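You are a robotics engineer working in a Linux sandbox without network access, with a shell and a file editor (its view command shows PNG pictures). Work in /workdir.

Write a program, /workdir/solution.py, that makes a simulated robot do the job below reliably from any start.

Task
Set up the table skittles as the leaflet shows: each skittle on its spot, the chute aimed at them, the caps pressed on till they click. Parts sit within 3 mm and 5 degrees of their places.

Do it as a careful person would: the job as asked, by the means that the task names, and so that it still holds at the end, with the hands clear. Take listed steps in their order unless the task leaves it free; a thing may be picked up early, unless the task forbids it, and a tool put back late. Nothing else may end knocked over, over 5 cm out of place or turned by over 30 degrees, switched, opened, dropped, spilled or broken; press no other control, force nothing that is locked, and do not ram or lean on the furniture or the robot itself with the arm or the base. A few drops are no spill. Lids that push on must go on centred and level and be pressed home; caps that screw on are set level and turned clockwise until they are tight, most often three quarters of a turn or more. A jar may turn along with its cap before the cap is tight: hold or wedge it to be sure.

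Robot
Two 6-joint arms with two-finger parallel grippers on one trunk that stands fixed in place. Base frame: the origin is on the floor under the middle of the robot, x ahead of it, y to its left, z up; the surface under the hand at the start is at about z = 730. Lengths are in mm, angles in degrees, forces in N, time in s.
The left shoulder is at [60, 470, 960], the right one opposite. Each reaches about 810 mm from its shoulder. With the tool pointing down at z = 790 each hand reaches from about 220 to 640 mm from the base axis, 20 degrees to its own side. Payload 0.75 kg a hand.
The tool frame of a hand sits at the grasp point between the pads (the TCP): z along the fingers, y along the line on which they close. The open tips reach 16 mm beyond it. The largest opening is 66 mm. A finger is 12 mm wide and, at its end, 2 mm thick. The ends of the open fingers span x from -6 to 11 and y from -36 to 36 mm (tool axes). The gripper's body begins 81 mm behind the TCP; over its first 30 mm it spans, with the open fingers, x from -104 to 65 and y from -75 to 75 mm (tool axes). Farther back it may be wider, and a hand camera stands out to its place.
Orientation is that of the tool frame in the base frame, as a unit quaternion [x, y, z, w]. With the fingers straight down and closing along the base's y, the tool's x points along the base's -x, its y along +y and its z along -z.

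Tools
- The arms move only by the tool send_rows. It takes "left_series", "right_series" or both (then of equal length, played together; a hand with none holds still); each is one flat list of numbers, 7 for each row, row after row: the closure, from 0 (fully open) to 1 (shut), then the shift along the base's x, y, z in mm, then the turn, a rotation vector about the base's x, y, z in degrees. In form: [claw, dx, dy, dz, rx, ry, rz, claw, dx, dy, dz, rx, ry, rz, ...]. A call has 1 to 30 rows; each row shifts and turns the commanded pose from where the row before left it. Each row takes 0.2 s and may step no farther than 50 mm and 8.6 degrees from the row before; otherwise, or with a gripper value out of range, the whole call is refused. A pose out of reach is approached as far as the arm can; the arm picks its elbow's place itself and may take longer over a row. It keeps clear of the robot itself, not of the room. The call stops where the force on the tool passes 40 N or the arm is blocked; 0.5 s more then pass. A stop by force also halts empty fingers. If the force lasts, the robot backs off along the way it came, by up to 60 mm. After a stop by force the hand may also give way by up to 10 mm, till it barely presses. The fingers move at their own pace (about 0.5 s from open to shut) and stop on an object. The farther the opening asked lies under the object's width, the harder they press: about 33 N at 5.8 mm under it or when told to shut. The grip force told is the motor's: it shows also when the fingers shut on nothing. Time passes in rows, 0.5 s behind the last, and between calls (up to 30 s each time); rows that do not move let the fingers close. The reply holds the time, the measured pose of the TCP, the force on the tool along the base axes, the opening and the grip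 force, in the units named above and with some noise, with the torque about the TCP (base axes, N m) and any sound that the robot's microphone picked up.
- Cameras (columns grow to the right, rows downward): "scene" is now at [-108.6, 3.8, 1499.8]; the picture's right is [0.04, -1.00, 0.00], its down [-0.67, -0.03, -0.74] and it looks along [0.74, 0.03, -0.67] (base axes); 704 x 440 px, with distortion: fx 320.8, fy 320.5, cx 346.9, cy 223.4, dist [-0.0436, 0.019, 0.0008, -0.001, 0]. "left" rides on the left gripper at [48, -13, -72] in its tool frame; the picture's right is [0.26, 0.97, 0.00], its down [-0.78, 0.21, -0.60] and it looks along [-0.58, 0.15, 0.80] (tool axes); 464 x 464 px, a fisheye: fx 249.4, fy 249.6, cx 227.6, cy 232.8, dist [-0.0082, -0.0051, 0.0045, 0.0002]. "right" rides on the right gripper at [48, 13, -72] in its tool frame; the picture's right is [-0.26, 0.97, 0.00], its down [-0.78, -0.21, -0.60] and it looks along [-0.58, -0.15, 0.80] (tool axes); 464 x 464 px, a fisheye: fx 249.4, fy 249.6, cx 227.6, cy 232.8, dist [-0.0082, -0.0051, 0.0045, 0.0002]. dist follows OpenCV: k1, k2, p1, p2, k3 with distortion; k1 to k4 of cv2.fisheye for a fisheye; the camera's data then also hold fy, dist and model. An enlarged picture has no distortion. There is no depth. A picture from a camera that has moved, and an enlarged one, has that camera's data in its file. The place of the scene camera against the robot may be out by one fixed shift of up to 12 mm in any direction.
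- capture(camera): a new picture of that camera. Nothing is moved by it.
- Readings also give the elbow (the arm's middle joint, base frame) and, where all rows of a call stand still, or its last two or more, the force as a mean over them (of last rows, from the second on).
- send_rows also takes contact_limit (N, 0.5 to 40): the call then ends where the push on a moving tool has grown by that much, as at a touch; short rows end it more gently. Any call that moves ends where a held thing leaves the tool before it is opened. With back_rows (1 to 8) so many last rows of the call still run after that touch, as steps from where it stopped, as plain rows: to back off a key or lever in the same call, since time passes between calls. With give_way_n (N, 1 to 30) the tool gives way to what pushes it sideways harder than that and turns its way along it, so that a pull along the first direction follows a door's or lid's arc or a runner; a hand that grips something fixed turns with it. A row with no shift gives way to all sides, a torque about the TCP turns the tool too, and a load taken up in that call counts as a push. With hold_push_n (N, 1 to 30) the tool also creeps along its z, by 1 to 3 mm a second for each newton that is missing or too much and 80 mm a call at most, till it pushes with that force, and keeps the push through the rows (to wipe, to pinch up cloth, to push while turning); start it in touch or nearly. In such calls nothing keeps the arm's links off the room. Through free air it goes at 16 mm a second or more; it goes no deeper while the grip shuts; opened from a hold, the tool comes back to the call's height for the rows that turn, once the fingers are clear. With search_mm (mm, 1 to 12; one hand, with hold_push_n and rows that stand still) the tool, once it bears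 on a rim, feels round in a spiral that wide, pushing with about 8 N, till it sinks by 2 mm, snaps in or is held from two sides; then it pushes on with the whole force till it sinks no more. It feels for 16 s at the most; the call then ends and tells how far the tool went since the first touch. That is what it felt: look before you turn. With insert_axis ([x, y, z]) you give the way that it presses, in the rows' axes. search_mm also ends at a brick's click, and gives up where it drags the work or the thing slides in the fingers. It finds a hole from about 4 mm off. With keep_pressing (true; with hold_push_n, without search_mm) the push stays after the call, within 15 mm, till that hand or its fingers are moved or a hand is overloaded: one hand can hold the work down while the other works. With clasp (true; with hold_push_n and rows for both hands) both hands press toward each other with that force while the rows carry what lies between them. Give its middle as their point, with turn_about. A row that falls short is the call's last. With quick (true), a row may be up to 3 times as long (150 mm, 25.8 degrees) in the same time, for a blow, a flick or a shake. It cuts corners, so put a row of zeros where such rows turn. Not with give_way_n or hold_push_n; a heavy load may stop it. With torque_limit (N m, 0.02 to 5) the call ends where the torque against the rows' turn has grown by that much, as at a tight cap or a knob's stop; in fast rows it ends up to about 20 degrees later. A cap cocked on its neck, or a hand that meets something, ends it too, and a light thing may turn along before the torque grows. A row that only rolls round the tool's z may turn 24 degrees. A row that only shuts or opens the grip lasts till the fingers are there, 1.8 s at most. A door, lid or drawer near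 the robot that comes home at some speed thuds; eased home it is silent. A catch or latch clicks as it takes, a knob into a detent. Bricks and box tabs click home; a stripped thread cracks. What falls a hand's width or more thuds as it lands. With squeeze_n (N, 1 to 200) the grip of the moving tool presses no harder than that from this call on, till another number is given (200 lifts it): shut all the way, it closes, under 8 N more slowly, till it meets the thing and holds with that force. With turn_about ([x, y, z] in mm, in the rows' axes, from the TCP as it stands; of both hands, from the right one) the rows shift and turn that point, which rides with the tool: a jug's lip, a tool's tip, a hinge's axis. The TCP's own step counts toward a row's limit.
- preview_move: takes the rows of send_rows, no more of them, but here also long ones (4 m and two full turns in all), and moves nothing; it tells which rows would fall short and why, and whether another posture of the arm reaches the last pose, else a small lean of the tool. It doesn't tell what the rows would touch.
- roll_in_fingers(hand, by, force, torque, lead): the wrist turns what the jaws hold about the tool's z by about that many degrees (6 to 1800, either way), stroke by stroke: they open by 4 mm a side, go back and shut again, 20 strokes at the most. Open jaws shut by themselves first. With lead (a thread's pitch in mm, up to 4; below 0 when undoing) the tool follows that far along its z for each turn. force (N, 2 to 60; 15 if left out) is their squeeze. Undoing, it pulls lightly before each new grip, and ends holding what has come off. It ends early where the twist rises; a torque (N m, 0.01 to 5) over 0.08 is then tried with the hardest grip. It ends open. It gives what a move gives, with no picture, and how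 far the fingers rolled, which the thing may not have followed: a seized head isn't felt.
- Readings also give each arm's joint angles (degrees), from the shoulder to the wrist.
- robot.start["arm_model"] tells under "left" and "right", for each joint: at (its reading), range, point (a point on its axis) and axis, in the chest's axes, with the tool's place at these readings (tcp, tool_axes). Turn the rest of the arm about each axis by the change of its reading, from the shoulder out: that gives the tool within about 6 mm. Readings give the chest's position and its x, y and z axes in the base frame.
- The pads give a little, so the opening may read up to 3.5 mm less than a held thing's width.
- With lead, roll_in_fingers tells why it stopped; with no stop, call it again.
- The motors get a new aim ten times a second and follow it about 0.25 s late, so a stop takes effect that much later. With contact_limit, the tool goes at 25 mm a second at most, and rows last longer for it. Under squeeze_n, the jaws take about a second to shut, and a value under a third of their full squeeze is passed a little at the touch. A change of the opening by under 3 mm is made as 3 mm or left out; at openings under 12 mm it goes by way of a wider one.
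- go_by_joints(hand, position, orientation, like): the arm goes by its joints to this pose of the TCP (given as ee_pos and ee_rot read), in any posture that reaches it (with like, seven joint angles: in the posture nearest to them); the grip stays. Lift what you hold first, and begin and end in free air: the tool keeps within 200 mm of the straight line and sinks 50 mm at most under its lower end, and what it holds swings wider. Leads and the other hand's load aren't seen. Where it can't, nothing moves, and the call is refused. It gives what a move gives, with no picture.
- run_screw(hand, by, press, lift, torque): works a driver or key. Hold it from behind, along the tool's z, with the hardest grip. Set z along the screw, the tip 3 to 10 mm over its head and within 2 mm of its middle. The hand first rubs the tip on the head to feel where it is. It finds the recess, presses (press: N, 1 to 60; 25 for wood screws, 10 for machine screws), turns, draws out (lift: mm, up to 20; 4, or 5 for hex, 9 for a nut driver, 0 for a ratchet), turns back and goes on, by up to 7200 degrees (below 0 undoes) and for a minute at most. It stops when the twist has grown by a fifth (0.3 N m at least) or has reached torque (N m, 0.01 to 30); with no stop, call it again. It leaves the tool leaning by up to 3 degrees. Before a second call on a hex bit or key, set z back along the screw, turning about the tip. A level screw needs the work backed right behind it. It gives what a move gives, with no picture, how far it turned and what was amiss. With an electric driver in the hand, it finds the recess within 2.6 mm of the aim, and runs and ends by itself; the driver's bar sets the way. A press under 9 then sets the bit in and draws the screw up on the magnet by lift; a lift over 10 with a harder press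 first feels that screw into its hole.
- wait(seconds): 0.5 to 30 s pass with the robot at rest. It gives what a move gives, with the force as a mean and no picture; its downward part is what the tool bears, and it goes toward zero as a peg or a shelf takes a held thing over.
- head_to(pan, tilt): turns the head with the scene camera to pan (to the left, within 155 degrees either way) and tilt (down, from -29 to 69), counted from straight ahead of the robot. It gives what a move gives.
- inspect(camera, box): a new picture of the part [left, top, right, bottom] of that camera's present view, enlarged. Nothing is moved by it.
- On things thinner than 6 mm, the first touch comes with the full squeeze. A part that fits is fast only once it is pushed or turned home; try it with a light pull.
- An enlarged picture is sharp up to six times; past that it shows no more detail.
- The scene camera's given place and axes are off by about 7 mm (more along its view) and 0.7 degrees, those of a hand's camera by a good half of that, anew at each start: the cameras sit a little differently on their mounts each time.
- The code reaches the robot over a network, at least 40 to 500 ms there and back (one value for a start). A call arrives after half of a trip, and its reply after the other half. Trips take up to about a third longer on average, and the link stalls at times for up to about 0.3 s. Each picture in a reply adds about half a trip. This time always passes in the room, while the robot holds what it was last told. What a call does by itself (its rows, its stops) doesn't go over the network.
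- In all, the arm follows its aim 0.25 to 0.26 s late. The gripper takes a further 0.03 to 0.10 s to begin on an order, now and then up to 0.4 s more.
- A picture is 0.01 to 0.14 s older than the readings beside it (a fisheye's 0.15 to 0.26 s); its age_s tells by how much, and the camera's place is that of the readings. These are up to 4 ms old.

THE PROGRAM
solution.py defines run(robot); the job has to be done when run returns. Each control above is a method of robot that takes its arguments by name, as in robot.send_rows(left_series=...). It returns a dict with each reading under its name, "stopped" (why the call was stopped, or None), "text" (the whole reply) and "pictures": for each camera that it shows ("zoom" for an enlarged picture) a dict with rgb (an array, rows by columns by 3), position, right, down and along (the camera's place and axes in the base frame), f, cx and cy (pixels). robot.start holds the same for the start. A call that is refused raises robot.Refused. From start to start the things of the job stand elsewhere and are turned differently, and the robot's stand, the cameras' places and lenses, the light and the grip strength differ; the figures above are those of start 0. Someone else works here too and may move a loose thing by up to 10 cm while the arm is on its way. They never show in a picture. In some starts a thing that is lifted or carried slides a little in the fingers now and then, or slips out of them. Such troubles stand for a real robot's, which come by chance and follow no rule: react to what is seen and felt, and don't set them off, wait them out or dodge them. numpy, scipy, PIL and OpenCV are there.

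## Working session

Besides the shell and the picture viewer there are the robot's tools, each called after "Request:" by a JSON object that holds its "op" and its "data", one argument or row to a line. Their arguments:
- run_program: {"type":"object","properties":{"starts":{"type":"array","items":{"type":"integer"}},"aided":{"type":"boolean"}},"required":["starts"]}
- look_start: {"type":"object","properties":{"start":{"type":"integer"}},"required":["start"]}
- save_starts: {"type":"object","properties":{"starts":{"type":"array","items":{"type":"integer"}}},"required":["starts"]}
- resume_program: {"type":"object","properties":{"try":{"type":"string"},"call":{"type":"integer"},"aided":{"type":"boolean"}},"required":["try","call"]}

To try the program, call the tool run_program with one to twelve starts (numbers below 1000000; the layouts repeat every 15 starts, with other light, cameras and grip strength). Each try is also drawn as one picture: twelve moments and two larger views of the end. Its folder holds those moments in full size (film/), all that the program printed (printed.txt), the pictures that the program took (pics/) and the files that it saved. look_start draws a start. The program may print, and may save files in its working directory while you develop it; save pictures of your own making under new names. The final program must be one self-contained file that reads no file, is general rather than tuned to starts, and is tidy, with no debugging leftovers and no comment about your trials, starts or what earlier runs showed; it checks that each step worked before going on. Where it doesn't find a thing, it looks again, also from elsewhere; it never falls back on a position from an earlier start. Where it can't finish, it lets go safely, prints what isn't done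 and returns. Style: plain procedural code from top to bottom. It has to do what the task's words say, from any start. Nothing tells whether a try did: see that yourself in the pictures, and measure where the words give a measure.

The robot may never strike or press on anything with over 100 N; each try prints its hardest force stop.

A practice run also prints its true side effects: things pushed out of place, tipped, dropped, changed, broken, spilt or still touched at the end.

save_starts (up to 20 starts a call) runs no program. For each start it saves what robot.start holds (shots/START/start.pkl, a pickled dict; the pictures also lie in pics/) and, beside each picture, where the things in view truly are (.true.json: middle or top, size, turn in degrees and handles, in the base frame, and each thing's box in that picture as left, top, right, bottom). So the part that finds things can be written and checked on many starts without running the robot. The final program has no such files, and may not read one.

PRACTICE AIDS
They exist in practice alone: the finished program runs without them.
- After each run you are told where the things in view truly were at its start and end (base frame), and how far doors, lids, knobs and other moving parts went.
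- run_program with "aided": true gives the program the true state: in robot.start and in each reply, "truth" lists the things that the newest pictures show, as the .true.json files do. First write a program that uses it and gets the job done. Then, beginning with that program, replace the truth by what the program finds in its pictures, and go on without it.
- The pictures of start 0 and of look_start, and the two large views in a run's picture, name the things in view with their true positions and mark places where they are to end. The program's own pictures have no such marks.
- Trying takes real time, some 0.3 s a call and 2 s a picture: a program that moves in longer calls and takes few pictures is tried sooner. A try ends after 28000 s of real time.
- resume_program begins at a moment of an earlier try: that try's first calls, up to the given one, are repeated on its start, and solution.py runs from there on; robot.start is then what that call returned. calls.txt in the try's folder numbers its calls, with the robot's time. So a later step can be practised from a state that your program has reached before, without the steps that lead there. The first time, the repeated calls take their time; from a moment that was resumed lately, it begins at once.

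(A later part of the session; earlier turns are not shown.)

```bash
cd /workdir && sed -n 1,420p solution.py
```

```text
"""Sets up the table skittles in the leaflet's order: rails, caps, chute, back board, skittles, balls.

Every part is found by fitting a model of its edges to the pictures. The hand cameras steer each grip
and each placing; a part that one hand cannot take all the way is set down and taken up again.
Lengths are in mm, angles in radians, poses are 4 x 4 matrices.
"""
from functools import lru_cache

import cv2
import numpy as np
from scipy.ndimage import maximum_filter1d, minimum_filter1d
from scipy.optimize import least_squares
from scipy.spatial import ConvexHull
from scipy.spatial.transform import Rotation

TABLE = 730.0
DEG = np.pi / 180
UP = np.array([0.0, 0.0, 1.0])
DOWN = np.diag([-1.0, 1.0, -1.0])
SIDE = {'left': 1, 'right': -1}


class Trouble(Exception):
    """A step did not work."""


# ---------------------------------------------------------------- poses

def norm(v):
    return np.linalg.norm(v, axis=-1)


def unit(v):
    return v / np.maximum(norm(v), 1e-9)[..., None]


def rot(axis, angle):
    """Rotation matrices about the x, y or z axis (0, 1, 2)."""
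    angle = np.asarray(angle, float)
    i, j = (axis + 1) % 3, (axis + 2) % 3
    R = np.zeros(angle.shape + (3, 3))
    R[..., axis, axis] = 1
    R[..., i, i] = R[..., j, j] = np.cos(angle)
    R[..., j, i] = np.sin(angle)
    R[..., i, j] = -np.sin(angle)
    return R


def frame(p=(0, 0, 0), R=np.eye(3)):
    p = np.asarray(p, float)
    T = np.zeros(np.broadcast_shapes(p.shape[:-1], R.shape[:-2]) + (4, 4))
    T[..., :3, :3], T[..., :3, 3], T[..., 3, 3] = R, p, 1
    return T


def inv(T):
    R = np.swapaxes(T[..., :3, :3], -1, -2)
    return frame(-(R @ T[..., :3, 3:])[..., 0], R)


def put(T, points):
    return np.asarray(points, float) @ np.swapaxes(T[..., :3, :3], -1, -2) + (
        T[..., None, :3, 3] if T.ndim > 2 else T[:3, 3])


def twist(d):
    """The pose of a shift and a rotation vector."""
    return frame(d[:3], Rotation.from_rotvec(d[3:]).as_matrix())


def untwist(T):
    return np.r_[T[:3, 3], Rotation.from_matrix(T[:3, :3]).as_rotvec()]


def shifted(T, d):
    return frame(d) @ T


def heading(T):
    return np.arctan2(T[1, 0], T[0, 0])


def lean(T):
    return np.arccos(np.clip(T[..., 2, 2], -1, 1))


def spread(sigmas, at=np.eye(4)):
    """Covariance of a twist whose independent parts (mm and degrees) act in the frame `at`."""
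    R, p = at[:3, :3], at[:3, 3]
    A = np.block([[R, np.cross(p, R.T).T], [np.zeros((3, 3)), R]])
    return (A * (np.asarray(sigmas) * [1, 1, 1, DEG, DEG, DEG]) ** 2) @ A.T


def lattice(*axes):
    return np.stack(np.meshgrid(*axes, indexing='ij'), -1).reshape(-1, len(axes))
# ---------------------------------------------------------------- shapes

# Bounds of log(red / green), log(blue / green) and brightness, and how far gloss may shift the first two from close by.
COLOURS = {
    'any': (-9, 9, -9, 9, -99, 999, 0),
    'table': (-0.6, 0.03, 0.0, 0.7, -99, 999, 0),
    'wood': (0.08, 0.62, -0.85, -0.2, 25, 999, 0.08),
    'pale': (0.02, 0.42, -0.68, -0.1, 30, 999, 0.08),
    'brown': (0.3, 1.0, -0.8, -0.03, 12, 999, 0.13),
    'red': (0.62, 9, -0.55, 0.45, 20, 999, 0.22),
    'green': (-9, -0.25, -0.9, -0.03, 15, 999, 0.17),
    'white': (-0.12, 0.18, -0.3, 0.1, 55, 999, 0.13),
    'cream': (-0.12, 0.18, -0.3, 0.1, 45, 999, 0.35),
    'brass': (-0.1, 0.75, -9, -0.3, 10, 999, 0),
    'gold': (-0.3, 1.0, -9, -0.63, 10, 999, 0),
    'sheen': (-0.5, 1.5, -9, 0.0, -99, 999, 0),
    'dull': (-9, 9, -0.7, 9, -99, 999, 0),
    'ink': (0.08, 0.9, -0.85, -0.1, 10, 235, 0),
    'finger': (-0.2, 0.4, -0.55, 0.3, -99, 165, 0),
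}
COLOUR = {name: i for i, name in enumerate(COLOURS)}
BOUNDS = np.array(list(COLOURS.values()), np.float32)


def new_shape(colour):
    """Convex solids with their corners, and edge samples.

    A sample is a point, its tangent, its outward direction, the normals of the two faces that meet there,
    the colours inside and outside, and whether it also shows when both faces are seen.
    """
    return {'colour': COLOUR[colour], 'solids': [], 'corners': [], 'edges': np.zeros((0, 18)), 'cones': []}


def add_edges(shape, P, tangent, out, n1, n2, inside, outside='any', crease=False):
    columns = [np.broadcast_to(c, P.shape) for c in (P, tangent, out, n1, n2)]
    marks = np.tile([COLOUR[inside], COLOUR[outside], crease], (len(P), 1))
    shape['edges'] = np.vstack([shape['edges'], np.hstack(columns + [marks])])


def along(a, b, step):
    n = max(2, round(norm(b - a) / step))
    return a + (np.arange(n)[:, None] + 0.5) / n * (b - a)


def ring(n):
    angle = (np.arange(n) + 0.5) * 2 * np.pi / n
    return np.c_[np.cos(angle), np.sin(angle), np.zeros(n)]


def box(x0, x1, y0, y1, z0, z1):
    return np.array([(x, y, z) for x in (x0, x1) for y in (y0, y1) for z in (z0, z1)], float)


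def add_solid(shape, corners):
    planes = ConvexHull(corners).equations
    shape['solids'].append(planes[np.unique(planes.round(4) + 0.0, axis=0, return_index=True)[1]])
    shape['corners'].append(corners)


def add_block(shape, corners, colour, step, crease=True):
    add_solid(shape, corners)
    hull = ConvexHull(corners)
    for i, others in enumerate(hull.neighbors):
        for j in others[others > i]:
            n1, n2 = hull.equations[i, :3], hull.equations[j, :3]
            if n1 @ n2 < 0.95:
                a, b = corners[np.intersect1d(hull.simplices[i], hull.simplices[j])]
                add_edges(shape, along(a, b, step), unit(b - a), unit(n1 + n2), n1, n2, colour, crease=crease)


def add_turned(shape, foot, profile, colours, step, splits=(), count=20):
    """A body of revolution from (radius, height) pairs; it is convex between the splits."""
    profile = np.array(profile, float)
    closed = np.vstack([(0, profile[0, 1]), profile, (0, profile[-1, 1])])
    normals = unit(np.diff(closed, axis=0)[:, ::-1] * [1, -1])
    radial = ring(count)
    for i, (r, z) in enumerate(profile):
        if i not in splits:
            n1, n2 = [radial * n[0] + UP * n[1] for n in normals[i:i + 2]]
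            add_edges(shape, foot + r * radial + z * UP, np.cross(UP, radial), unit(n1 + n2), n1, n2, *colours)
    for i in range(len(profile) - 1):
        if norm(profile[i + 1] - profile[i]) > 0.9 * step:
            for r, z in along(profile[i], profile[i + 1], step):
                shape['cones'].append((*foot, r, z, *normals[i + 1], *map(COLOUR.get, colours)))
    ends = [0, *splits, len(profile) - 1]
    for a, b in zip(ends, ends[1:]):
        add_solid(shape, np.vstack([foot + r * ring(10) + z * UP for r, z in profile[a:b + 1]]))


def add_disc(shape, middle, radius, inside, outside, count=12):
    radial = ring(count)
    add_edges(shape, middle + radius * radial, np.cross(UP, radial), radial, UP, UP, inside, outside, True)


def add_line(shape, a, b, out, inside, outside):
    a, b = np.array(a, float), np.array(b, float)
    add_edges(shape, along(a, b, 7), unit(b - a), out, UP, UP, inside, outside, True)


def finish(shape):
    """Drops the samples that lie on seams between solids, and notes the shape's extent."""
    edges = shape['edges']
    keep = np.ones(len(edges), bool)
    for planes in shape['solids']:
        for normal in (edges[:, 9:12], edges[:, 12:15]):
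            keep &= ((edges[:, :3] + 0.3 * normal) @ planes[:, :3].T + planes[:, 3]).max(1) > 0.05
    points = np.vstack(shape['corners'])
    shape['edges'], shape['cones'] = edges[keep], np.array(shape['cones']).reshape(-1, 9)
    shape['low'], shape['high'] = points.min(0), points.max(0)
    shape['middle'] = (shape['low'] + shape['high']) / 2
    shape['radius'] = norm(points - shape['middle']).max()
    return shape


DECK = TABLE + 18
SPOTS = [np.array([115.6 + (i + j) * 28.3, (i - j) * 28.3, 0]) for i in (0, 1, -1) for j in (0, 1, -1)]
RAIL_PINS = [np.array([x, y, 0]) for y in (84.0, -84.0) for x in (20.5, 200.5)]
BACK_PINS = [np.array([205.6, y, 0]) for y in (50.0, -50.0)]
CHUTE_PIN = np.array([-165.3, 0, 0])
CHUTE_HOLE = np.array([-54.7, 0, 0])
RINGS = [np.array([-70.3, y, 0]) for y in (62.0, -62.0)]


def add_diamond(shape, middle):
    for spot in SPOTS:
        add_disc(shape, spot - SPOTS[0] + middle, 9.15, 'red' if spot is SPOTS[0] else 'white', 'green')
    for a in (-1, 1):
        for b in (-1, 1):
            add_line(shape, middle + (72 * a, 0, 0), middle + (0, 72 * b, 0), unit(np.array([a, b, 0])), 'green', 'wood')


def diamond_shape():
    shape = new_shape('red')
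    add_diamond(shape, np.zeros(3))
    add_solid(shape, box(-50, 50, -50, 50, -0.1, 0))
    return finish(shape)


def board_shape():
    shape = new_shape('wood')
    add_block(shape, box(-219.6, 219.6, -94.3, 94.3, -15, 0), 'wood', 7, False)
    add_diamond(shape, SPOTS[0])
    for a in (-1, 1):
        add_line(shape, (-14.4 + 1.2 * a, -84, 0), (-14.4 + 1.2 * a, 84, 0), np.array([a, 0, 0]), 'ink', 'wood')
    for middle in RINGS:
        add_turned(shape, middle, [(12, 0), (12, 4.5)], ('brass', 'any'), 9)
    for pins, top in ((RAIL_PINS, 39.8), ([*BACK_PINS, CHUTE_PIN], 29.5)):
        for pin in pins:
            add_turned(shape, pin, [(3.8, 0), (3.8, top - 1.5), (2.3, top)], ('brass', 'any'), 5, count=10)
    return finish(shape)


def bar_shape(half, height, hole, colour):
    shape = new_shape(colour)
    add_block(shape, box(-half, half, -9, 9, 0, height), colour, 5)
    for x in (-hole, hole):
        add_disc(shape, np.array([x, 0, height]), 4.75, 'any', colour)
    return finish(shape)


def chute_shape():
    shape = new_shape('red')
    side = [(-70.5, 0), (-70.5, 55.8), (-39.2, 55.8), (70.5, 1.3), (70.5, 0)]
    add_block(shape, np.array([(x, y, z) for x, z in side for y in (-19, 19)]), 'red', 5)
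    lip = [(-39.2, 55.8), (-38.8, 63.3), (70.5, 9.1), (70.5, 1.3)]
    for a in (-1, 1):
        add_block(shape, np.array([(x, a * y, z) for x, z in lip for y in (13.3, 19)]), 'red', 5)
    add_disc(shape, CHUTE_HOLE + 55.8 * UP, 4.75, 'any', 'red')
    return finish(shape)


def round_shape(profile, colour, step, splits=(), edge=None):
    shape = new_shape(colour)
    add_turned(shape, np.zeros(3), profile, edge or (colour, 'any'), step, splits, 24)
    return finish(shape)


def fingers_shape(opening):
    shape = new_shape('finger')
    end = np.vstack([box(-1.2, 8.7, -0.1, 1.6, 16, 16)[::2], box(-21.3, 19.8, 5.5, 25.2, -39, -39)[::2]])
    for a in (-1, 1):
        add_block(shape, (end + [0, opening / 2, 0]) * [1, a, 1], 'finger', 1.5, False)
        add_solid(shape, (box(-27, 27, 5, 27, -81, -39) + [0, opening / 2, 0]) * [1, a, 1])
    shape['edges'] = shape['edges'][shape['edges'][:, 2] > -25]
    return finish(shape)


@lru_cache
def hand_points(opening):
    """Points on the gripper's skin, in the tool frame."""
    points = []
    for s in np.r_[0:0.5:0.06, 0.5:1.01:0.125]:
        xs = np.linspace(-1.2 - 20 * s, 8.7 + 11 * s, 3 + int(4 * s))
        ys = opening / 2 + np.array([5.5 * s, 1.6 + 23.6 * s])
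        points.append(lattice(xs, np.r_[ys, -ys], [16 - 55 * s]))
    for *ends, step in ((-27, 27, opening / 2 + 5, opening / 2 + 27, -81, -45, 10), (-32, 26, 0, 75, -100, -81, 9.5),
                        (-104, -60, 0, 23, -128, -86, 9), (-60, -32, 0, 14, -130, -100, 14), (38, 66, 0, 27, -88, -62, 9),
                        (-38, 45, 0, 32, -160, -100, 16), (-45, 45, 0, 45, -245, -160, 23)):
        low, high = np.array(ends[::2]), np.array(ends[1::2])
        block = lattice(*[np.linspace(a, b, 2 + int((b - a) / step)) for a, b in zip(low, high)])
        block = block[(block[:, 0] == low[0]) | (block[:, 0] == high[0]) | (block[:, 1] == high[1]) | (block[:, 2] == high[2])]
        points += [block, block[block[:, 1] > 0] * [1, -1, 1]]
    return np.vstack(points)


STEEP = np.array([-50, -45, -41, -37, -32, -25, -17, -8, 0, 8, 17, 25, 32, 37, 41, 45, 50]) * DEG
BOTH = (0, np.pi)
FLAT = np.outer([-1, 1], [37, 41, 45, 50, 55, 65, 78, 90, 102, 114, 125, 135, 143]).ravel() * DEG


def grips(points, depth, pitches=STEEP, flips=(0,), rolls=(0,)):
    """Tool poses in a part's frame that close along its y on points (x, z), `depth` mm behind the finger tips."""
    return np.array([frame((x, 0, z), rot(2, flip) @ rot(1, pitch) @ DOWN @ rot(2, roll)) @ frame((-PAD, 0, depth - 16))
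                     for x, z in points for flip in flips for pitch in pitches for roll in rolls])


def new_jaws(width, play, holds):
    return {'width': width, 'opening': min(width + play, 66), 'grips': holds}


def jaws_for(kind, hold):
    """The fingers close either along a part's y or, if it lies on its side, along its z."""
    return KINDS[kind]['jaws'][int(abs(hold[2, 1]) > 0.9)]


def new_kind(shape, count, turns, jaws, rests, marks, handle=(0, 75)):
    """A kind of part: its symmetries about z, the grips on it, how it can rest, and the points that must meet.

    The handle is the best x for a grip, and how far from there a grip is still fair.
    """
    poses = []
    for R in [np.eye(3), *rests]:
        middle = R @ shape['middle']
        poses.append(frame((-middle[0], -middle[1], -(np.vstack(shape['corners']) @ R[2]).min()), R))
    return {'shape': shape, 'count': count, 'jaws': jaws, 'grips': np.vstack([pair['grips'] for pair in jaws]),
            'round': turns > 2, 'turns': frame(R=rot(2, np.arange(turns) * 2 * np.pi / turns)),
            'rests': poses, 'marks': np.array(marks, float), 'handle': handle}


def bar_kind(half, height, hole, colour, count, points):
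    """A bar that has fallen on its side is righted by way of standing on its end."""
    sideways = frame(height / 2 * UP, ON_SIDE.T) @ grips([(x * hole, 2) for x in (-1, -0.6, 0, 0.6, 1)], 5, flips=BOTH)
    return new_kind(bar_shape(half, height, hole, colour), count, 2,
                    [new_jaws(18, 20, grips(points, 8)), new_jaws(height, 18, sideways)],
                    [ON_SIDE, ON_END], [(-hole, 0, 0), (hole, 0, 0)])


def chute_kind():
    holds = grips([(-56, 42), (-44, 42), (-27, 40), (-8, 33), (10, 25), (28, 17), (0, 14)], 8, flips=BOTH)
    sideways = np.vstack([frame(27.9 * UP, R) @ grips([(-54, 13), (-59, 13)], 4, flips=BOTH) for R in (ON_SIDE, ON_SIDE.T)])
    return new_kind(chute_shape(), 1, 1, [new_jaws(38, 20, holds), new_jaws(56, 10, sideways)],
                    [ON_SIDE, ON_SIDE.T, ON_END], [CHUTE_HOLE, (0, 0, 0)], (-43, 30))


def skittle_kind(colour, count):
    profile = [(8.35, 0), (11, 21), (10.75, 24.5), (5.3, 50.3), (7.55, 61), (7.4, 66.2), (3.1, 72)]
    holds = np.vstack([grips([(0, 63)], 8), grips([(0, 23)], 5, STEEP[4:-4]), grips([(0, 23)], 4, FLAT)])
    return new_kind(round_shape(profile, colour, 2.5, (3,)), count, 24, [new_jaws(18, 16, holds)],
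                    [rot(1, 94.7 * DEG)], [(0, 0, 0)])


def cap_kind():
    shape = round_shape([(8, 0), (7.9, 14.9), (4.5, 18.5)], 'gold', 1.5, edge=('sheen', 'dull'))
    holds = np.vstack([grips([(0, 9.5)], 5), grips([(0, 9)], 3, FLAT)])
    endways = frame(9.25 * UP, ON_SIDE.T) @ grips([(0, 0)], 3, [0], BOTH)
    return new_kind(shape, 4, 24, [new_jaws(16, 16, holds), new_jaws(18.5, 12, endways)], [rot(1, np.pi / 2)], [(0, 0, 0)])


def ball_kind():
    profile = [(14 * np.sin(a), 14 - 14 * np.cos(a)) for a in np.linspace(0.15, np.pi - 0.15, 15)]
    holds = grips([(0, 14)], 5, rolls=np.arange(-36, 37, 12) * DEG)
    return new_kind(round_shape(profile, 'white', 2.5, edge=('cream', 'any')), 2, 24, [new_jaws(28, 16, holds)], [], [(0, 0, 14)])


def new_slot(step, kind, place, entry=0.0, yaw=0.0):
    """Where a part belongs on the board. It meets its pins `entry` mm above there."""
    return {'step': step, 'kind': kind, 'T': frame(place, rot(2, yaw)), 'entry': entry}


PAD = 3.7
PINCH = frame((PAD, 0, 8))
BOARD, DIAMOND = board_shape(), diamond_shape()
ON_SIDE, ON_END = rot(0, np.pi / 2), rot(1, -np.pi / 2)
KINDS = {
    'rail': bar_kind(106, 30, 90, 'brown', 2, [(x, z) for x in range(-90, 91, 18) for z in (20, 24)]),
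    'back board': bar_kind(73, 50, 50, 'green', 1, [(x, 38) for x in range(-60, 61, 15)]),
    'chute': chute_kind(),
    'red skittle': skittle_kind('red', 1),
    'pale skittle': skittle_kind('pale', 8),
    'ball': ball_kind(),
    'cap': cap_kind(),
}
SLOTS = [
    *[new_slot(2, 'rail', (a + b) / 2, 40) for a, b in (RAIL_PINS[:2], RAIL_PINS[2:])],
    *[new_slot(3, 'cap', pin + 30 * UP, 10) for pin in RAIL_PINS],
    new_slot(4, 'chute', CHUTE_PIN - CHUTE_HOLE, 30),
    new_slot(4, 'back board', np.mean(BACK_PINS, 0), 30, np.pi / 2),
    *[new_slot(5, 'red skittle' if spot is SPOTS[0] else 'pale skittle', spot) for spot in SPOTS],
    *[new_slot(6, 'ball', middle + 2.4 * UP) for middle in RINGS],
]
# ---------------------------------------------------------------- pictures

GLARE = 238


def view_of(picture, gains=1.0):
    axes = np.array([picture['right'], picture['down'], picture['along']]).T
    view = {key: picture.get(key) for key in ('f', 'cx', 'cy', 'dist', 'model')}
    view['fy'] = picture.get('fy', picture['f'])
    view['T'] = frame(picture['position'], Rotation.from_matrix(axes).as_matrix())
    rgb = cv2.GaussianBlur(picture['rgb'].astype(np.float32), (0, 0), 0.6)
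    if view['model'] == 'fisheye':  # sunlit things burn out at a level that changes with the exposure
        rgb *= 255 / max(rgb.max(), 210)
    view['rgb'] = np.where(rgb > GLARE, rgb, np.minimum(rgb * np.float32(gains), GLARE))
    return view


def balance(greys, tint):
    """The gains that undo a camera's colour cast, from samples of the robot's grey and the tint that this should have."""
    logs = np.log(greys + 6)
    return np.exp(np.clip(tint - np.median(logs - logs[:, 1:2], 0), -0.2, 0.2))


def pixels(view, points):
    """Where points given in the camera's frame show in the picture."""
```

```bash
cd /workdir && sed -n 420,800p solution.py
```

```text
    """Where points given in the camera's frame show in the picture."""
    x, y, z = points[..., 0], points[..., 1], points[..., 2]
    k = view['dist']
    if view['model'] == 'fisheye':
        r = np.hypot(x, y) + 1e-9
        t = np.arctan2(r, z)
        t2 = t * t
        scale = t * (1 + t2 * (k[0] + t2 * (k[1] + t2 * (k[2] + t2 * k[3])))) / r
    else:
        scale = 1 / np.maximum(z, 1e-3)
        if view['model'] == 'radial':
            r2 = np.minimum((x * x + y * y) * scale ** 2, 4)
            scale = scale * (1 + r2 * (k[0] + r2 * (k[1] + r2 * k[4])))
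    return np.stack([x * scale * view['f'] + view['cx'], y * scale * view['fy'] + view['cy']], -1)


def in_view(view, points, margin=5):
    uv = pixels(view, points)
    size = np.array(view['rgb'].shape[1::-1])
    inside = ((uv > margin) & (uv < size - 1 - margin)).all(-1)
    return inside & (norm(uv - size / 2) < 0.56 * size[0]) if view['model'] == 'fisheye' else inside


def sample(image, uv):
    flat = uv.reshape(-1, 2).astype(np.float32)
    grid = np.vstack([flat, np.zeros((1024 - len(flat) % 1024, 2), np.float32)]).reshape(-1, 1024, 2)
    values = cv2.remap(image, grid, None, cv2.INTER_LINEAR)
    return values.reshape((-1,) + image.shape[2:])[:len(flat)].reshape(uv.shape[:-1] + image.shape[2:])


def likeness(rgb, colour, near=False):
    """From 0 to 1, how well colours fit a class. Where glare cuts off red or green, they may truly be stronger."""
    logs, glare = np.log(rgb + 6), np.float32(0.25) * (rgb > GLARE)
    bounds = BOUNDS[np.asarray(colour, int)]
    red, blue, bright = logs[..., 0] - logs[..., 1], logs[..., 2] - logs[..., 1], rgb.max(-1)
    fit, gloss = 1.0, near * bounds[..., 6]
    for i, (most, least, softness) in enumerate(((red + gloss + glare[..., 0], red - gloss, 0.1),
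                                                 (blue + gloss, blue - gloss - glare[..., 1], 0.1), (bright, bright, 16))):
        fit = np.minimum(fit, 0.5 + np.minimum(most - bounds[..., 2 * i], bounds[..., 2 * i + 1] - least) / softness)
    return np.maximum(fit, 0)


def blocked(points, bodies, margin):
    """Which sight lines to points pass through bodies, a list of (shape, pose), all in the camera's frame."""
    hit = np.zeros(len(points), bool)
    rays = unit(points)
    for shape, T in bodies:
        middle = put(T, shape['middle'])
        near = np.flatnonzero(~hit & (norm(np.cross(rays, middle)) < shape['radius'] + margin + 1))
        if len(near):
            eye, way = inv(T)[:3, 3], points[near] @ T[:3, :3]
            for planes in shape['solids']:
                rate = way @ planes[:, :3].T + 1e-12
                t = (margin - planes[:, 3] - planes[:, :3] @ eye) / rate
                hit[near] |= np.where(rate < 0, t, 0).max(1) < np.minimum(np.where(rate > 0, t, 1).min(1), 1)
    return hit


def outline(shape, T):
    """The edge samples that a camera sees of a shape at T: point, tangent, outward direction and two colours."""
    eye = inv(T)[:3, 3]
    edges, cones = shape['edges'], shape['cones']
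    to_eye = unit(eye - edges[:, :3])
    first, second = (edges[:, 9:12] * to_eye).sum(1), (edges[:, 12:15] * to_eye).sum(1)
    shows = (np.maximum(first, second) > 0.03) & ((np.minimum(first, second) < 0.02) | (edges[:, 17] > 0))
    parts = [edges[shows][:, [*range(9), 15, 16]]]
    d = eye - cones[:, :3]
    r, z, outward, upward = cones[:, 3:7].T
    cosine = (r - upward * (d[:, 2] - z) / np.maximum(outward, 1e-6)) / (norm(d[:, :2]) + 1e-9)
    for sign in (-1, 1):
        angle = np.arctan2(d[:, 1], d[:, 0]) + sign * np.arccos(np.clip(cosine, -1, 1))
        radial = np.c_[np.cos(angle), np.sin(angle), 0 * angle]
        P = cones[:, :3] + radial * r[:, None] + UP * z[:, None]
        tangent = UP * outward[:, None] - radial * upward[:, None]
        normal = radial * outward[:, None] + UP * upward[:, None]
        parts.append(np.c_[P, tangent, normal, cones[:, 7:]][abs(cosine) < 0.98])
    E = np.vstack(parts)
    lifted = put(T, E[:, :3] + 0.2 * E[:, 6:9]) * 0.997
    return E[~blocked(lifted, [(shape, T)], 0)]


def across(E, T):
    """For edge samples, the points in the camera's frame and the outward directions across the sight lines."""
    P = put(T, E[:, :3])
    normal = unit(np.cross(P, E[:, 3:6] @ T[:3, :3].T))
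    return P, normal * np.where((normal * (E[:, 6:9] @ T[:3, :3].T)).sum(1) < 0, -1, 1)[:, None]


def contrast(a, b):
    return norm(a - b) / (a.max(-1) + b.max(-1) + 30)


def edge_steps(view, E, P, normal, span):
    """The three likeliest colour steps across each edge sample: offsets (pixels) and weights."""
    ray = unit(P)
    s = np.arange(-span - 4, span + 5)
    sideways = np.cross(normal, ray)[:, None, None] * np.array([-1.2, 0, 1.2])[:, None, None]
    lines = ray[:, None, None] + (normal[:, None, None] * s[:, None] + sideways) / view['f']
    rgb = sample(view['rgb'], pixels(view, lines)).mean(1)
    slope = norm(rgb[:, 2:] - rgb[:, :-2])[:, 2:-2]
    before, at, after = slope[:, :-2], slope[:, 1:-1], slope[:, 2:]
    inside, outside = rgb[:, 2:-6], rgb[:, 6:-2]
    strength = np.clip(at / (inside.max(-1) + outside.max(-1) + 30) * 12 - 0.25, 0, 1)
    weight = (at >= before) * (at > after) * strength * in_view(view, lines[:, 1, 4:-4], 3)
    near = view['model'] == 'fisheye'
    for colours, wanted in ((rgb[:, 2 - near:-6], E[:, 9:10]), (rgb[:, 6:near - 2], E[:, 10:11])):
        like = likeness(colours, wanted, near)
        weight = weight * np.maximum(like[:, near:], like[:, :weight.shape[1]])
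    offset = s[4:-4] + np.clip((after - before) / (2 * (2 * at - before - after) + 1e-6), -0.5, 0.5)
    best = np.argsort(-weight * np.exp(-0.5 * (offset / span) ** 2), 1)[:, :3]
    return np.take_along_axis(offset, best, 1), np.take_along_axis(weight, best, 1)


def track(view, shape, T0, prior, others, reach):
    """Fits a shape to a view, in the camera's frame, from the pose T0 with the covariance `prior`.

    Edges are sought up to `reach` mm away. Gives the pose, the part of the outline that is in sight, the share
    of that which was found, and what the picture tells of the pose as an information matrix.
    """
    T, firmness = T0.copy(), np.linalg.inv(prior)
    widest = max(reach * view['f'] / norm(put(T, shape['middle'])), 3)
    for span in [*np.geomspace(widest, 3, 2 + int(np.log2(widest / 3))).round(), 3]:
        E = outline(shape, T)
        P, normal = across(E, T)
        seen = in_view(view, P) & ~blocked(P - 2.5 * unit(P), others, 0.7)
        if seen.sum() < 6:
            return {'T': T0, 'sight': 0.0, 'share': 0.0, 'count': 0.0, 'info': np.zeros((6, 6))}
        X, normal = E[seen, :3], normal[seen]
        offset, weight = edge_steps(view, E[seen], P[seen], normal, int(span))
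        for sigma in span * np.array([0.6, 0.4, 0.28]):
            P = put(T, X)
            gain = view['f'] / norm(P)
            error = offset - ((normal * P).sum(1) * gain)[:, None]
            belief = weight * np.exp(-0.5 * (error / sigma) ** 2)
            total = belief.sum(1)
            residual, trust = (belief * error).sum(1) / (total + 1e-9), total / (total + 0.15)
            n = normal @ T[:3, :3]
            J = np.c_[n, np.cross(X, n)] * gain[:, None]
            weighted = J.T * (trust / sigma ** 2) * 0.2
            info = weighted @ J
            T = T @ twist(np.linalg.solve(info + firmness, weighted @ residual - firmness @ untwist(inv(T0) @ T)))
    count = np.minimum(trust / 0.7, 1).sum()
    return {'T': T, 'sight': seen.mean(), 'share': count / len(X), 'count': count, 'info': info}


def fit(view, shape, T, sigmas, others, reach, pivot=None):
    """Like track, with all poses in the base frame. The sigmas act in its axes, about the shape's middle."""
    to_camera = inv(view['T'])
    about = inv(T) @ frame(put(T, shape['middle']) if pivot is None else pivot)
    others = [(other, to_camera @ pose) for other, pose in others]
    found = track(view, shape, to_camera @ T, spread(sigmas, about), others, reach)
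    return {**found, 'T': view['T'] @ found['T']}


def sweep(view, shape, poses, width, taken=None):
    """A quick score from 0 to 1 for many like poses: do the colours change across the outline, `width` mm each way?"""
    poses = inv(view['T']) @ poses
    T = poses[len(poses) // 2]
    E = outline(shape, T)
    E = E[::1 + len(E) // 90]
    out = width * across(E, T)[1] @ T[:3, :3]
    inner, outer = (pixels(view, put(poses, E[:, :3] + a * out)) for a in (-1, 1))
    a, b = sample(view['rgb'], inner), sample(view['rgb'], outer)
    near = view['model'] == 'fisheye'
    score = likeness(a, E[:, 9], near) * likeness(b, E[:, 10], near) * np.minimum(6 * contrast(a, b), 1)
    if taken is not None:
        score = np.where(sample(taken, inner) > 0, 0.25, score)
    return score.sum(1) / max(len(E), 1)


def silhouettes(view, bodies):
    mask = np.zeros(view['rgb'].shape[:2], np.uint8)
    for shape, T in bodies:
        for corners in shape['corners']:
            uv = np.clip(pixels(view, put(inv(view['T']) @ T, corners)), -3000, 3000)
            cv2.fillConvexPoly(mask, cv2.convexHull(uv.round().astype(np.int32)), 1)
    return mask


# ---------------------------------------------------------------- the arm

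UPPER_ARM, FOREARM, HAND = np.array([60.0, 0, 300]), 300.0, 199.7
FLANGE = rot(1, np.pi / 2)
LIMITS = np.array([(-171, -29, 23, -171, 14, -172), (171, 69.6, 171, 171, 123, 172)]) * DEG
SLACK = np.array([0.08, 1.05, 0.3, 0.05, 0.1, 0.05]) * DEG  # the lead that overcomes each joint's friction
SAG = np.array([0, 1.1, 0.3, 0, 0, 0]) * DEG
STIFFNESS = np.array([300, 300, 400, 180, 180, 180]) * 1000.0  # N mm per radian
PARKING = {hand: frame((300, 480 * side, 1050), DOWN) for hand, side in SIDE.items()}


def shoulder(hand):
    return np.array([60.0, 470.0 * SIDE[hand], 960.0])


def forward(hand, q):
    """The tool's pose, as the robot reads it, at the joint angles q."""
    R = rot(2, q[..., 0]) @ rot(1, q[..., 1])
    p = shoulder(hand) + R @ UPPER_ARM
    R = R @ rot(1, q[..., 2] - np.pi / 2)
    p = p + R[..., 0] * FOREARM
    R = R @ rot(0, q[..., 3]) @ rot(1, q[..., 4]) @ rot(0, q[..., 5])
    return frame(p + R[..., 0] * HAND, R @ FLANGE)


def backward(hand, T):
    """The joint angles for read poses of the tool; the arm is stretched where they are out of reach."""
    wrist = T[..., :3, 3] - T[..., :3, 2] * HAND - shoulder(hand)
    waist, out, upper = np.arctan2(wrist[..., 1], wrist[..., 0]), norm(wrist[..., :2]), norm(UPPER_ARM)
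    cosine = (upper ** 2 + norm(wrist) ** 2 - FOREARM ** 2) / (2 * upper * norm(wrist))
    first = np.arctan2(out, wrist[..., 2]) - np.arccos(np.clip(cosine, -1, 1))
    second = np.arctan2(out - upper * np.sin(first), wrist[..., 2] - upper * np.cos(first))
    lift = first - np.arctan2(UPPER_ARM[0], UPPER_ARM[2])
    M = np.swapaxes(rot(2, waist) @ rot(1, second - np.pi / 2), -1, -2) @ T[..., :3, :3] @ FLANGE.T
    return np.stack([waist, lift, second - lift, np.arctan2(M[..., 1, 0], -M[..., 2, 0]),
                     np.arccos(np.clip(M[..., 0, 0], -1, 1)), np.arctan2(M[..., 0, 1], M[..., 0, 2])], -1)


def tool_pose(arm, q):
    """Where the tool truly is at the joint readings q."""
    return arm['base'] @ forward(arm['hand'], q + arm['offsets']) @ arm['tool']


def joints_for(arm, T):
    return backward(arm['hand'], inv(arm['base']) @ T @ inv(arm['tool'])) - arm['offsets']


def leeway(arm, q):
    """How far the joints are from their nearest limit."""
    return np.minimum(q - LIMITS[0], LIMITS[1] - q - np.maximum(arm['offsets'], 0)).min(-1)


def reachable(arm, q):
    return leeway(arm, q) > 0


def read_pose(reply, hand):
    return frame(reply[hand + '_ee_pos'], Rotation.from_quat(reply[hand + '_ee_rot']).as_matrix())


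def take_reading(arm, reply):
    hand = arm['hand']
    arm['q'] = backward(hand, read_pose(reply, hand))
    arm['opening'], arm['force'] = reply[hand + '_opening'], np.array(reply[hand + '_wrist_force'])


def see_fingers(view, arm):
    """The true place of a hand's camera comes from the picture that shows the open fingers best."""
    fingers, prior = fingers_shape(arm['opening']), spread((3, 3, 3, 0.4, 0.4, 0.4), arm['given'])
    for shift in lattice(*[(-5, 0, 5)] * 3):
        found = track(view, fingers, inv(arm['given']) @ frame(shift), prior, [], 6)
        if found['share'] > arm['sure']:
            arm.update(mount=inv(found['T']), sure=found['share'])


def new_arm(start, hand):
    view = view_of(start['pictures'][hand])
    given = inv(read_pose(start, hand)) @ view['T']
    arm = {'hand': hand, 'given': given, 'mount': given, 'sure': 0.0, 'base': np.eye(4), 'offsets': np.zeros(6),
           'tool': np.eye(4), 'claw': 0.0, 'load': None, 'snapped': False}
    take_reading(arm, start)
    fingers = silhouettes(view, [(fingers_shape(arm['opening']), read_pose(start, hand))])
    arm['gains'] = balance(view['rgb'][fingers > 0], (0.06, 0, -0.07))
    see_fingers(view_of(start['pictures'][hand], arm['gains']), arm)
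    return arm


def anchor(robot, arm):
    """Parks the arm by its joints, after which its aim is known."""
    hand, T = arm['hand'], PARKING[arm['hand']]
    q = backward(hand, T)
    take_reading(arm, robot.go_by_joints(hand=hand, position=T[:3, 3].tolist(), like=np.insert(q / DEG, 2, 0).tolist(),
                                         orientation=Rotation.from_matrix(T[:3, :3]).as_quat().tolist()))
    arm.update(aim=T, goal=arm['q'], way=np.zeros(6))


def gap(A, B):
    """The shift and the turn, in base axes, from one pose to another."""
    return np.r_[B[:3, 3] - A[:3, 3], untwist(B @ inv(A))[3:]]


def play(robot, arm, aims):
    """Sends the arm's aim through these joint angles, and listens for a cap's snap."""
    hand = arm['hand']
    poses, rows = [arm['aim'], *forward(hand, np.array(aims) - SAG)], []
    for A, B in zip(poses, poses[1:]):
        step = gap(A, B) / [1, 1, 1, DEG, DEG, DEG]
        parts = int(max(norm(step[:3]) / 49, norm(step[3:]) / 8.4)) + 1
        rows += [[arm['claw'], *(step / parts)]] * parts
    for i in range(0, len(rows), 30):
        reply = robot.send_rows(**{hand + '_series': np.ravel(rows[i:i + 30]).tolist()})
        take_reading(arm, reply)
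        arm['snapped'] |= any(word in line for line in reply['text'].split('\n') if line.startswith('heard')
                              for word in ('snap', 'click'))
        if reply['stopped'] or 'out of reach' in reply['text']:
            arm.update(aim=read_pose(reply, hand), goal=arm['q'], way=np.zeros(6))
            raise Trouble(f"the {hand} arm was stopped: {reply['stopped'] or 'out of reach'}")
    arm['aim'] = poses[-1]


def glide(robot, arm, path):
    """Moves through joint angles, with each joint's aim ahead by its slack in the way that it last went."""
    aims = []
    for goal in path:
        change = goal - arm['goal']
        length = norm(forward(arm['hand'], goal)[:3, 3] - forward(arm['hand'], arm['goal'])[:3, 3])
        count = int(max(length / (15 if arm['load'] else 32), abs(change).sum() / (8 * DEG))) + 1
        for k in range(count):
            arm['way'] = np.clip(arm['way'] + change / count / (0.15 * DEG), -1, 1)
            aims.append(arm['goal'] + change * (k + 1) / count + arm['way'] * SLACK)
        arm['goal'] = goal
    play(robot, arm, aims + aims[-1:])


def bear(robot, arm, T, push):
    """Holds the tool at T, with the soft joints' aim so far ahead that it pushes with about this force."""
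    q = arm['goal'] = joints_for(arm, T)
    levers = (tool_pose(arm, q + 1e-4 * np.eye(6))[:, :3, 3] - T[:3, 3]) / 1e-4
    play(robot, arm, [q + arm['way'] * SLACK + levers @ push / STIFFNESS] * 2)


def column(arm, T, height):
    """Joint angles from T straight up, in growing steps, as far as the arm reaches."""
    rises = np.array([0, 2.5, 6, 11, 18, 28, 42, 60, 80, 105, 130, 160, 190, 220])
    q = joints_for(arm, shifted(T, np.outer([*rises[rises < height - 1], height], UP)))
    if not reachable(arm, q[0]):
        raise Trouble(f"the {arm['hand']} arm cannot reach there")
    return list(q[np.logical_and.accumulate(reachable(arm, q))])


def lower(robot, arm, T, height, approach=(), learn=0.5):
    """Comes straight down to T from this height, and learns from how far the arm falls short."""
    down = column(arm, T, height)[::-1]
    glide(robot, arm, [*approach, down[0], *down])
    miss = gap(*forward(arm['hand'], np.array([arm['goal'], arm['q']])))
    if norm(miss[:3]) > 24 or norm(miss[3:]) > 6 * DEG:
        raise Trouble(f"the {arm['hand']} arm does not follow")
    arm['aim'] = frame(arm['aim'][:3, 3] + learn * miss[:3], (twist(learn * miss) @ arm['aim'])[:3, :3])


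def rise(robot, arm, height):
    glide(robot, arm, column(arm, tool_pose(arm, arm['goal']), height)[1:] or [arm['goal']])


def set_fingers(robot, arm, opening):
    arm['claw'] = 1 - opening / 66
    play(robot, arm, [backward(arm['hand'], arm['aim']) + SAG] * 2)


def look(robot, arm):
    """A view from the hand's camera, and the fingers that stand in it."""
    view = view_of(robot.capture(camera=arm['hand'])['pictures'][arm['hand']], arm['gains'])
    T = tool_pose(arm, arm['q'])
    return {**view, 'T': T @ arm['mount']}, (fingers_shape(arm['opening']), T)


# ---------------------------------------------------------------- finding the things

ROWS, COLUMNS, CORNER = 180, 340, np.array([180.0, -680.0])
PLACES = lattice(CORNER[0] + 4 * np.arange(ROWS), CORNER[1] + 4 * np.arange(COLUMNS), [TABLE])
STANDING = (4, 4, 0.7, 0.4, 0.4, 4)
PROPPED = (8, 8, 8, 8, 8, 5)  # for a part that may lie aslant, with one end on something
ASLANT = [(way, 0.85, PROPPED) for way in range(3)]


def mosaic(left, right):
    """Joins two enlarged pictures that lie side by side."""
    scale = left['f'] / right['f']
    shift = (left['cx'] - scale * right['cx'], left['cy'] - scale * right['cy'])
    rows, columns = left['rgb'].shape[:2]
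    size = (int(shift[0] + scale * columns), rows)
    rgb = cv2.warpAffine(right['rgb'], np.c_[np.eye(2) * scale, shift], size, borderMode=cv2.BORDER_REPLICATE)
    seam = int(shift[0] + columns) // 2
    rgb[:, :seam] = left['rgb'][:, :seam]
    return {**left, 'rgb': rgb}


def bodies(world, but=None):
    return [(BOARD, world['board'])] + [(KINDS[part['kind']]['shape'], part['T'])
                                        for part in world['parts'] if part is not but]
```

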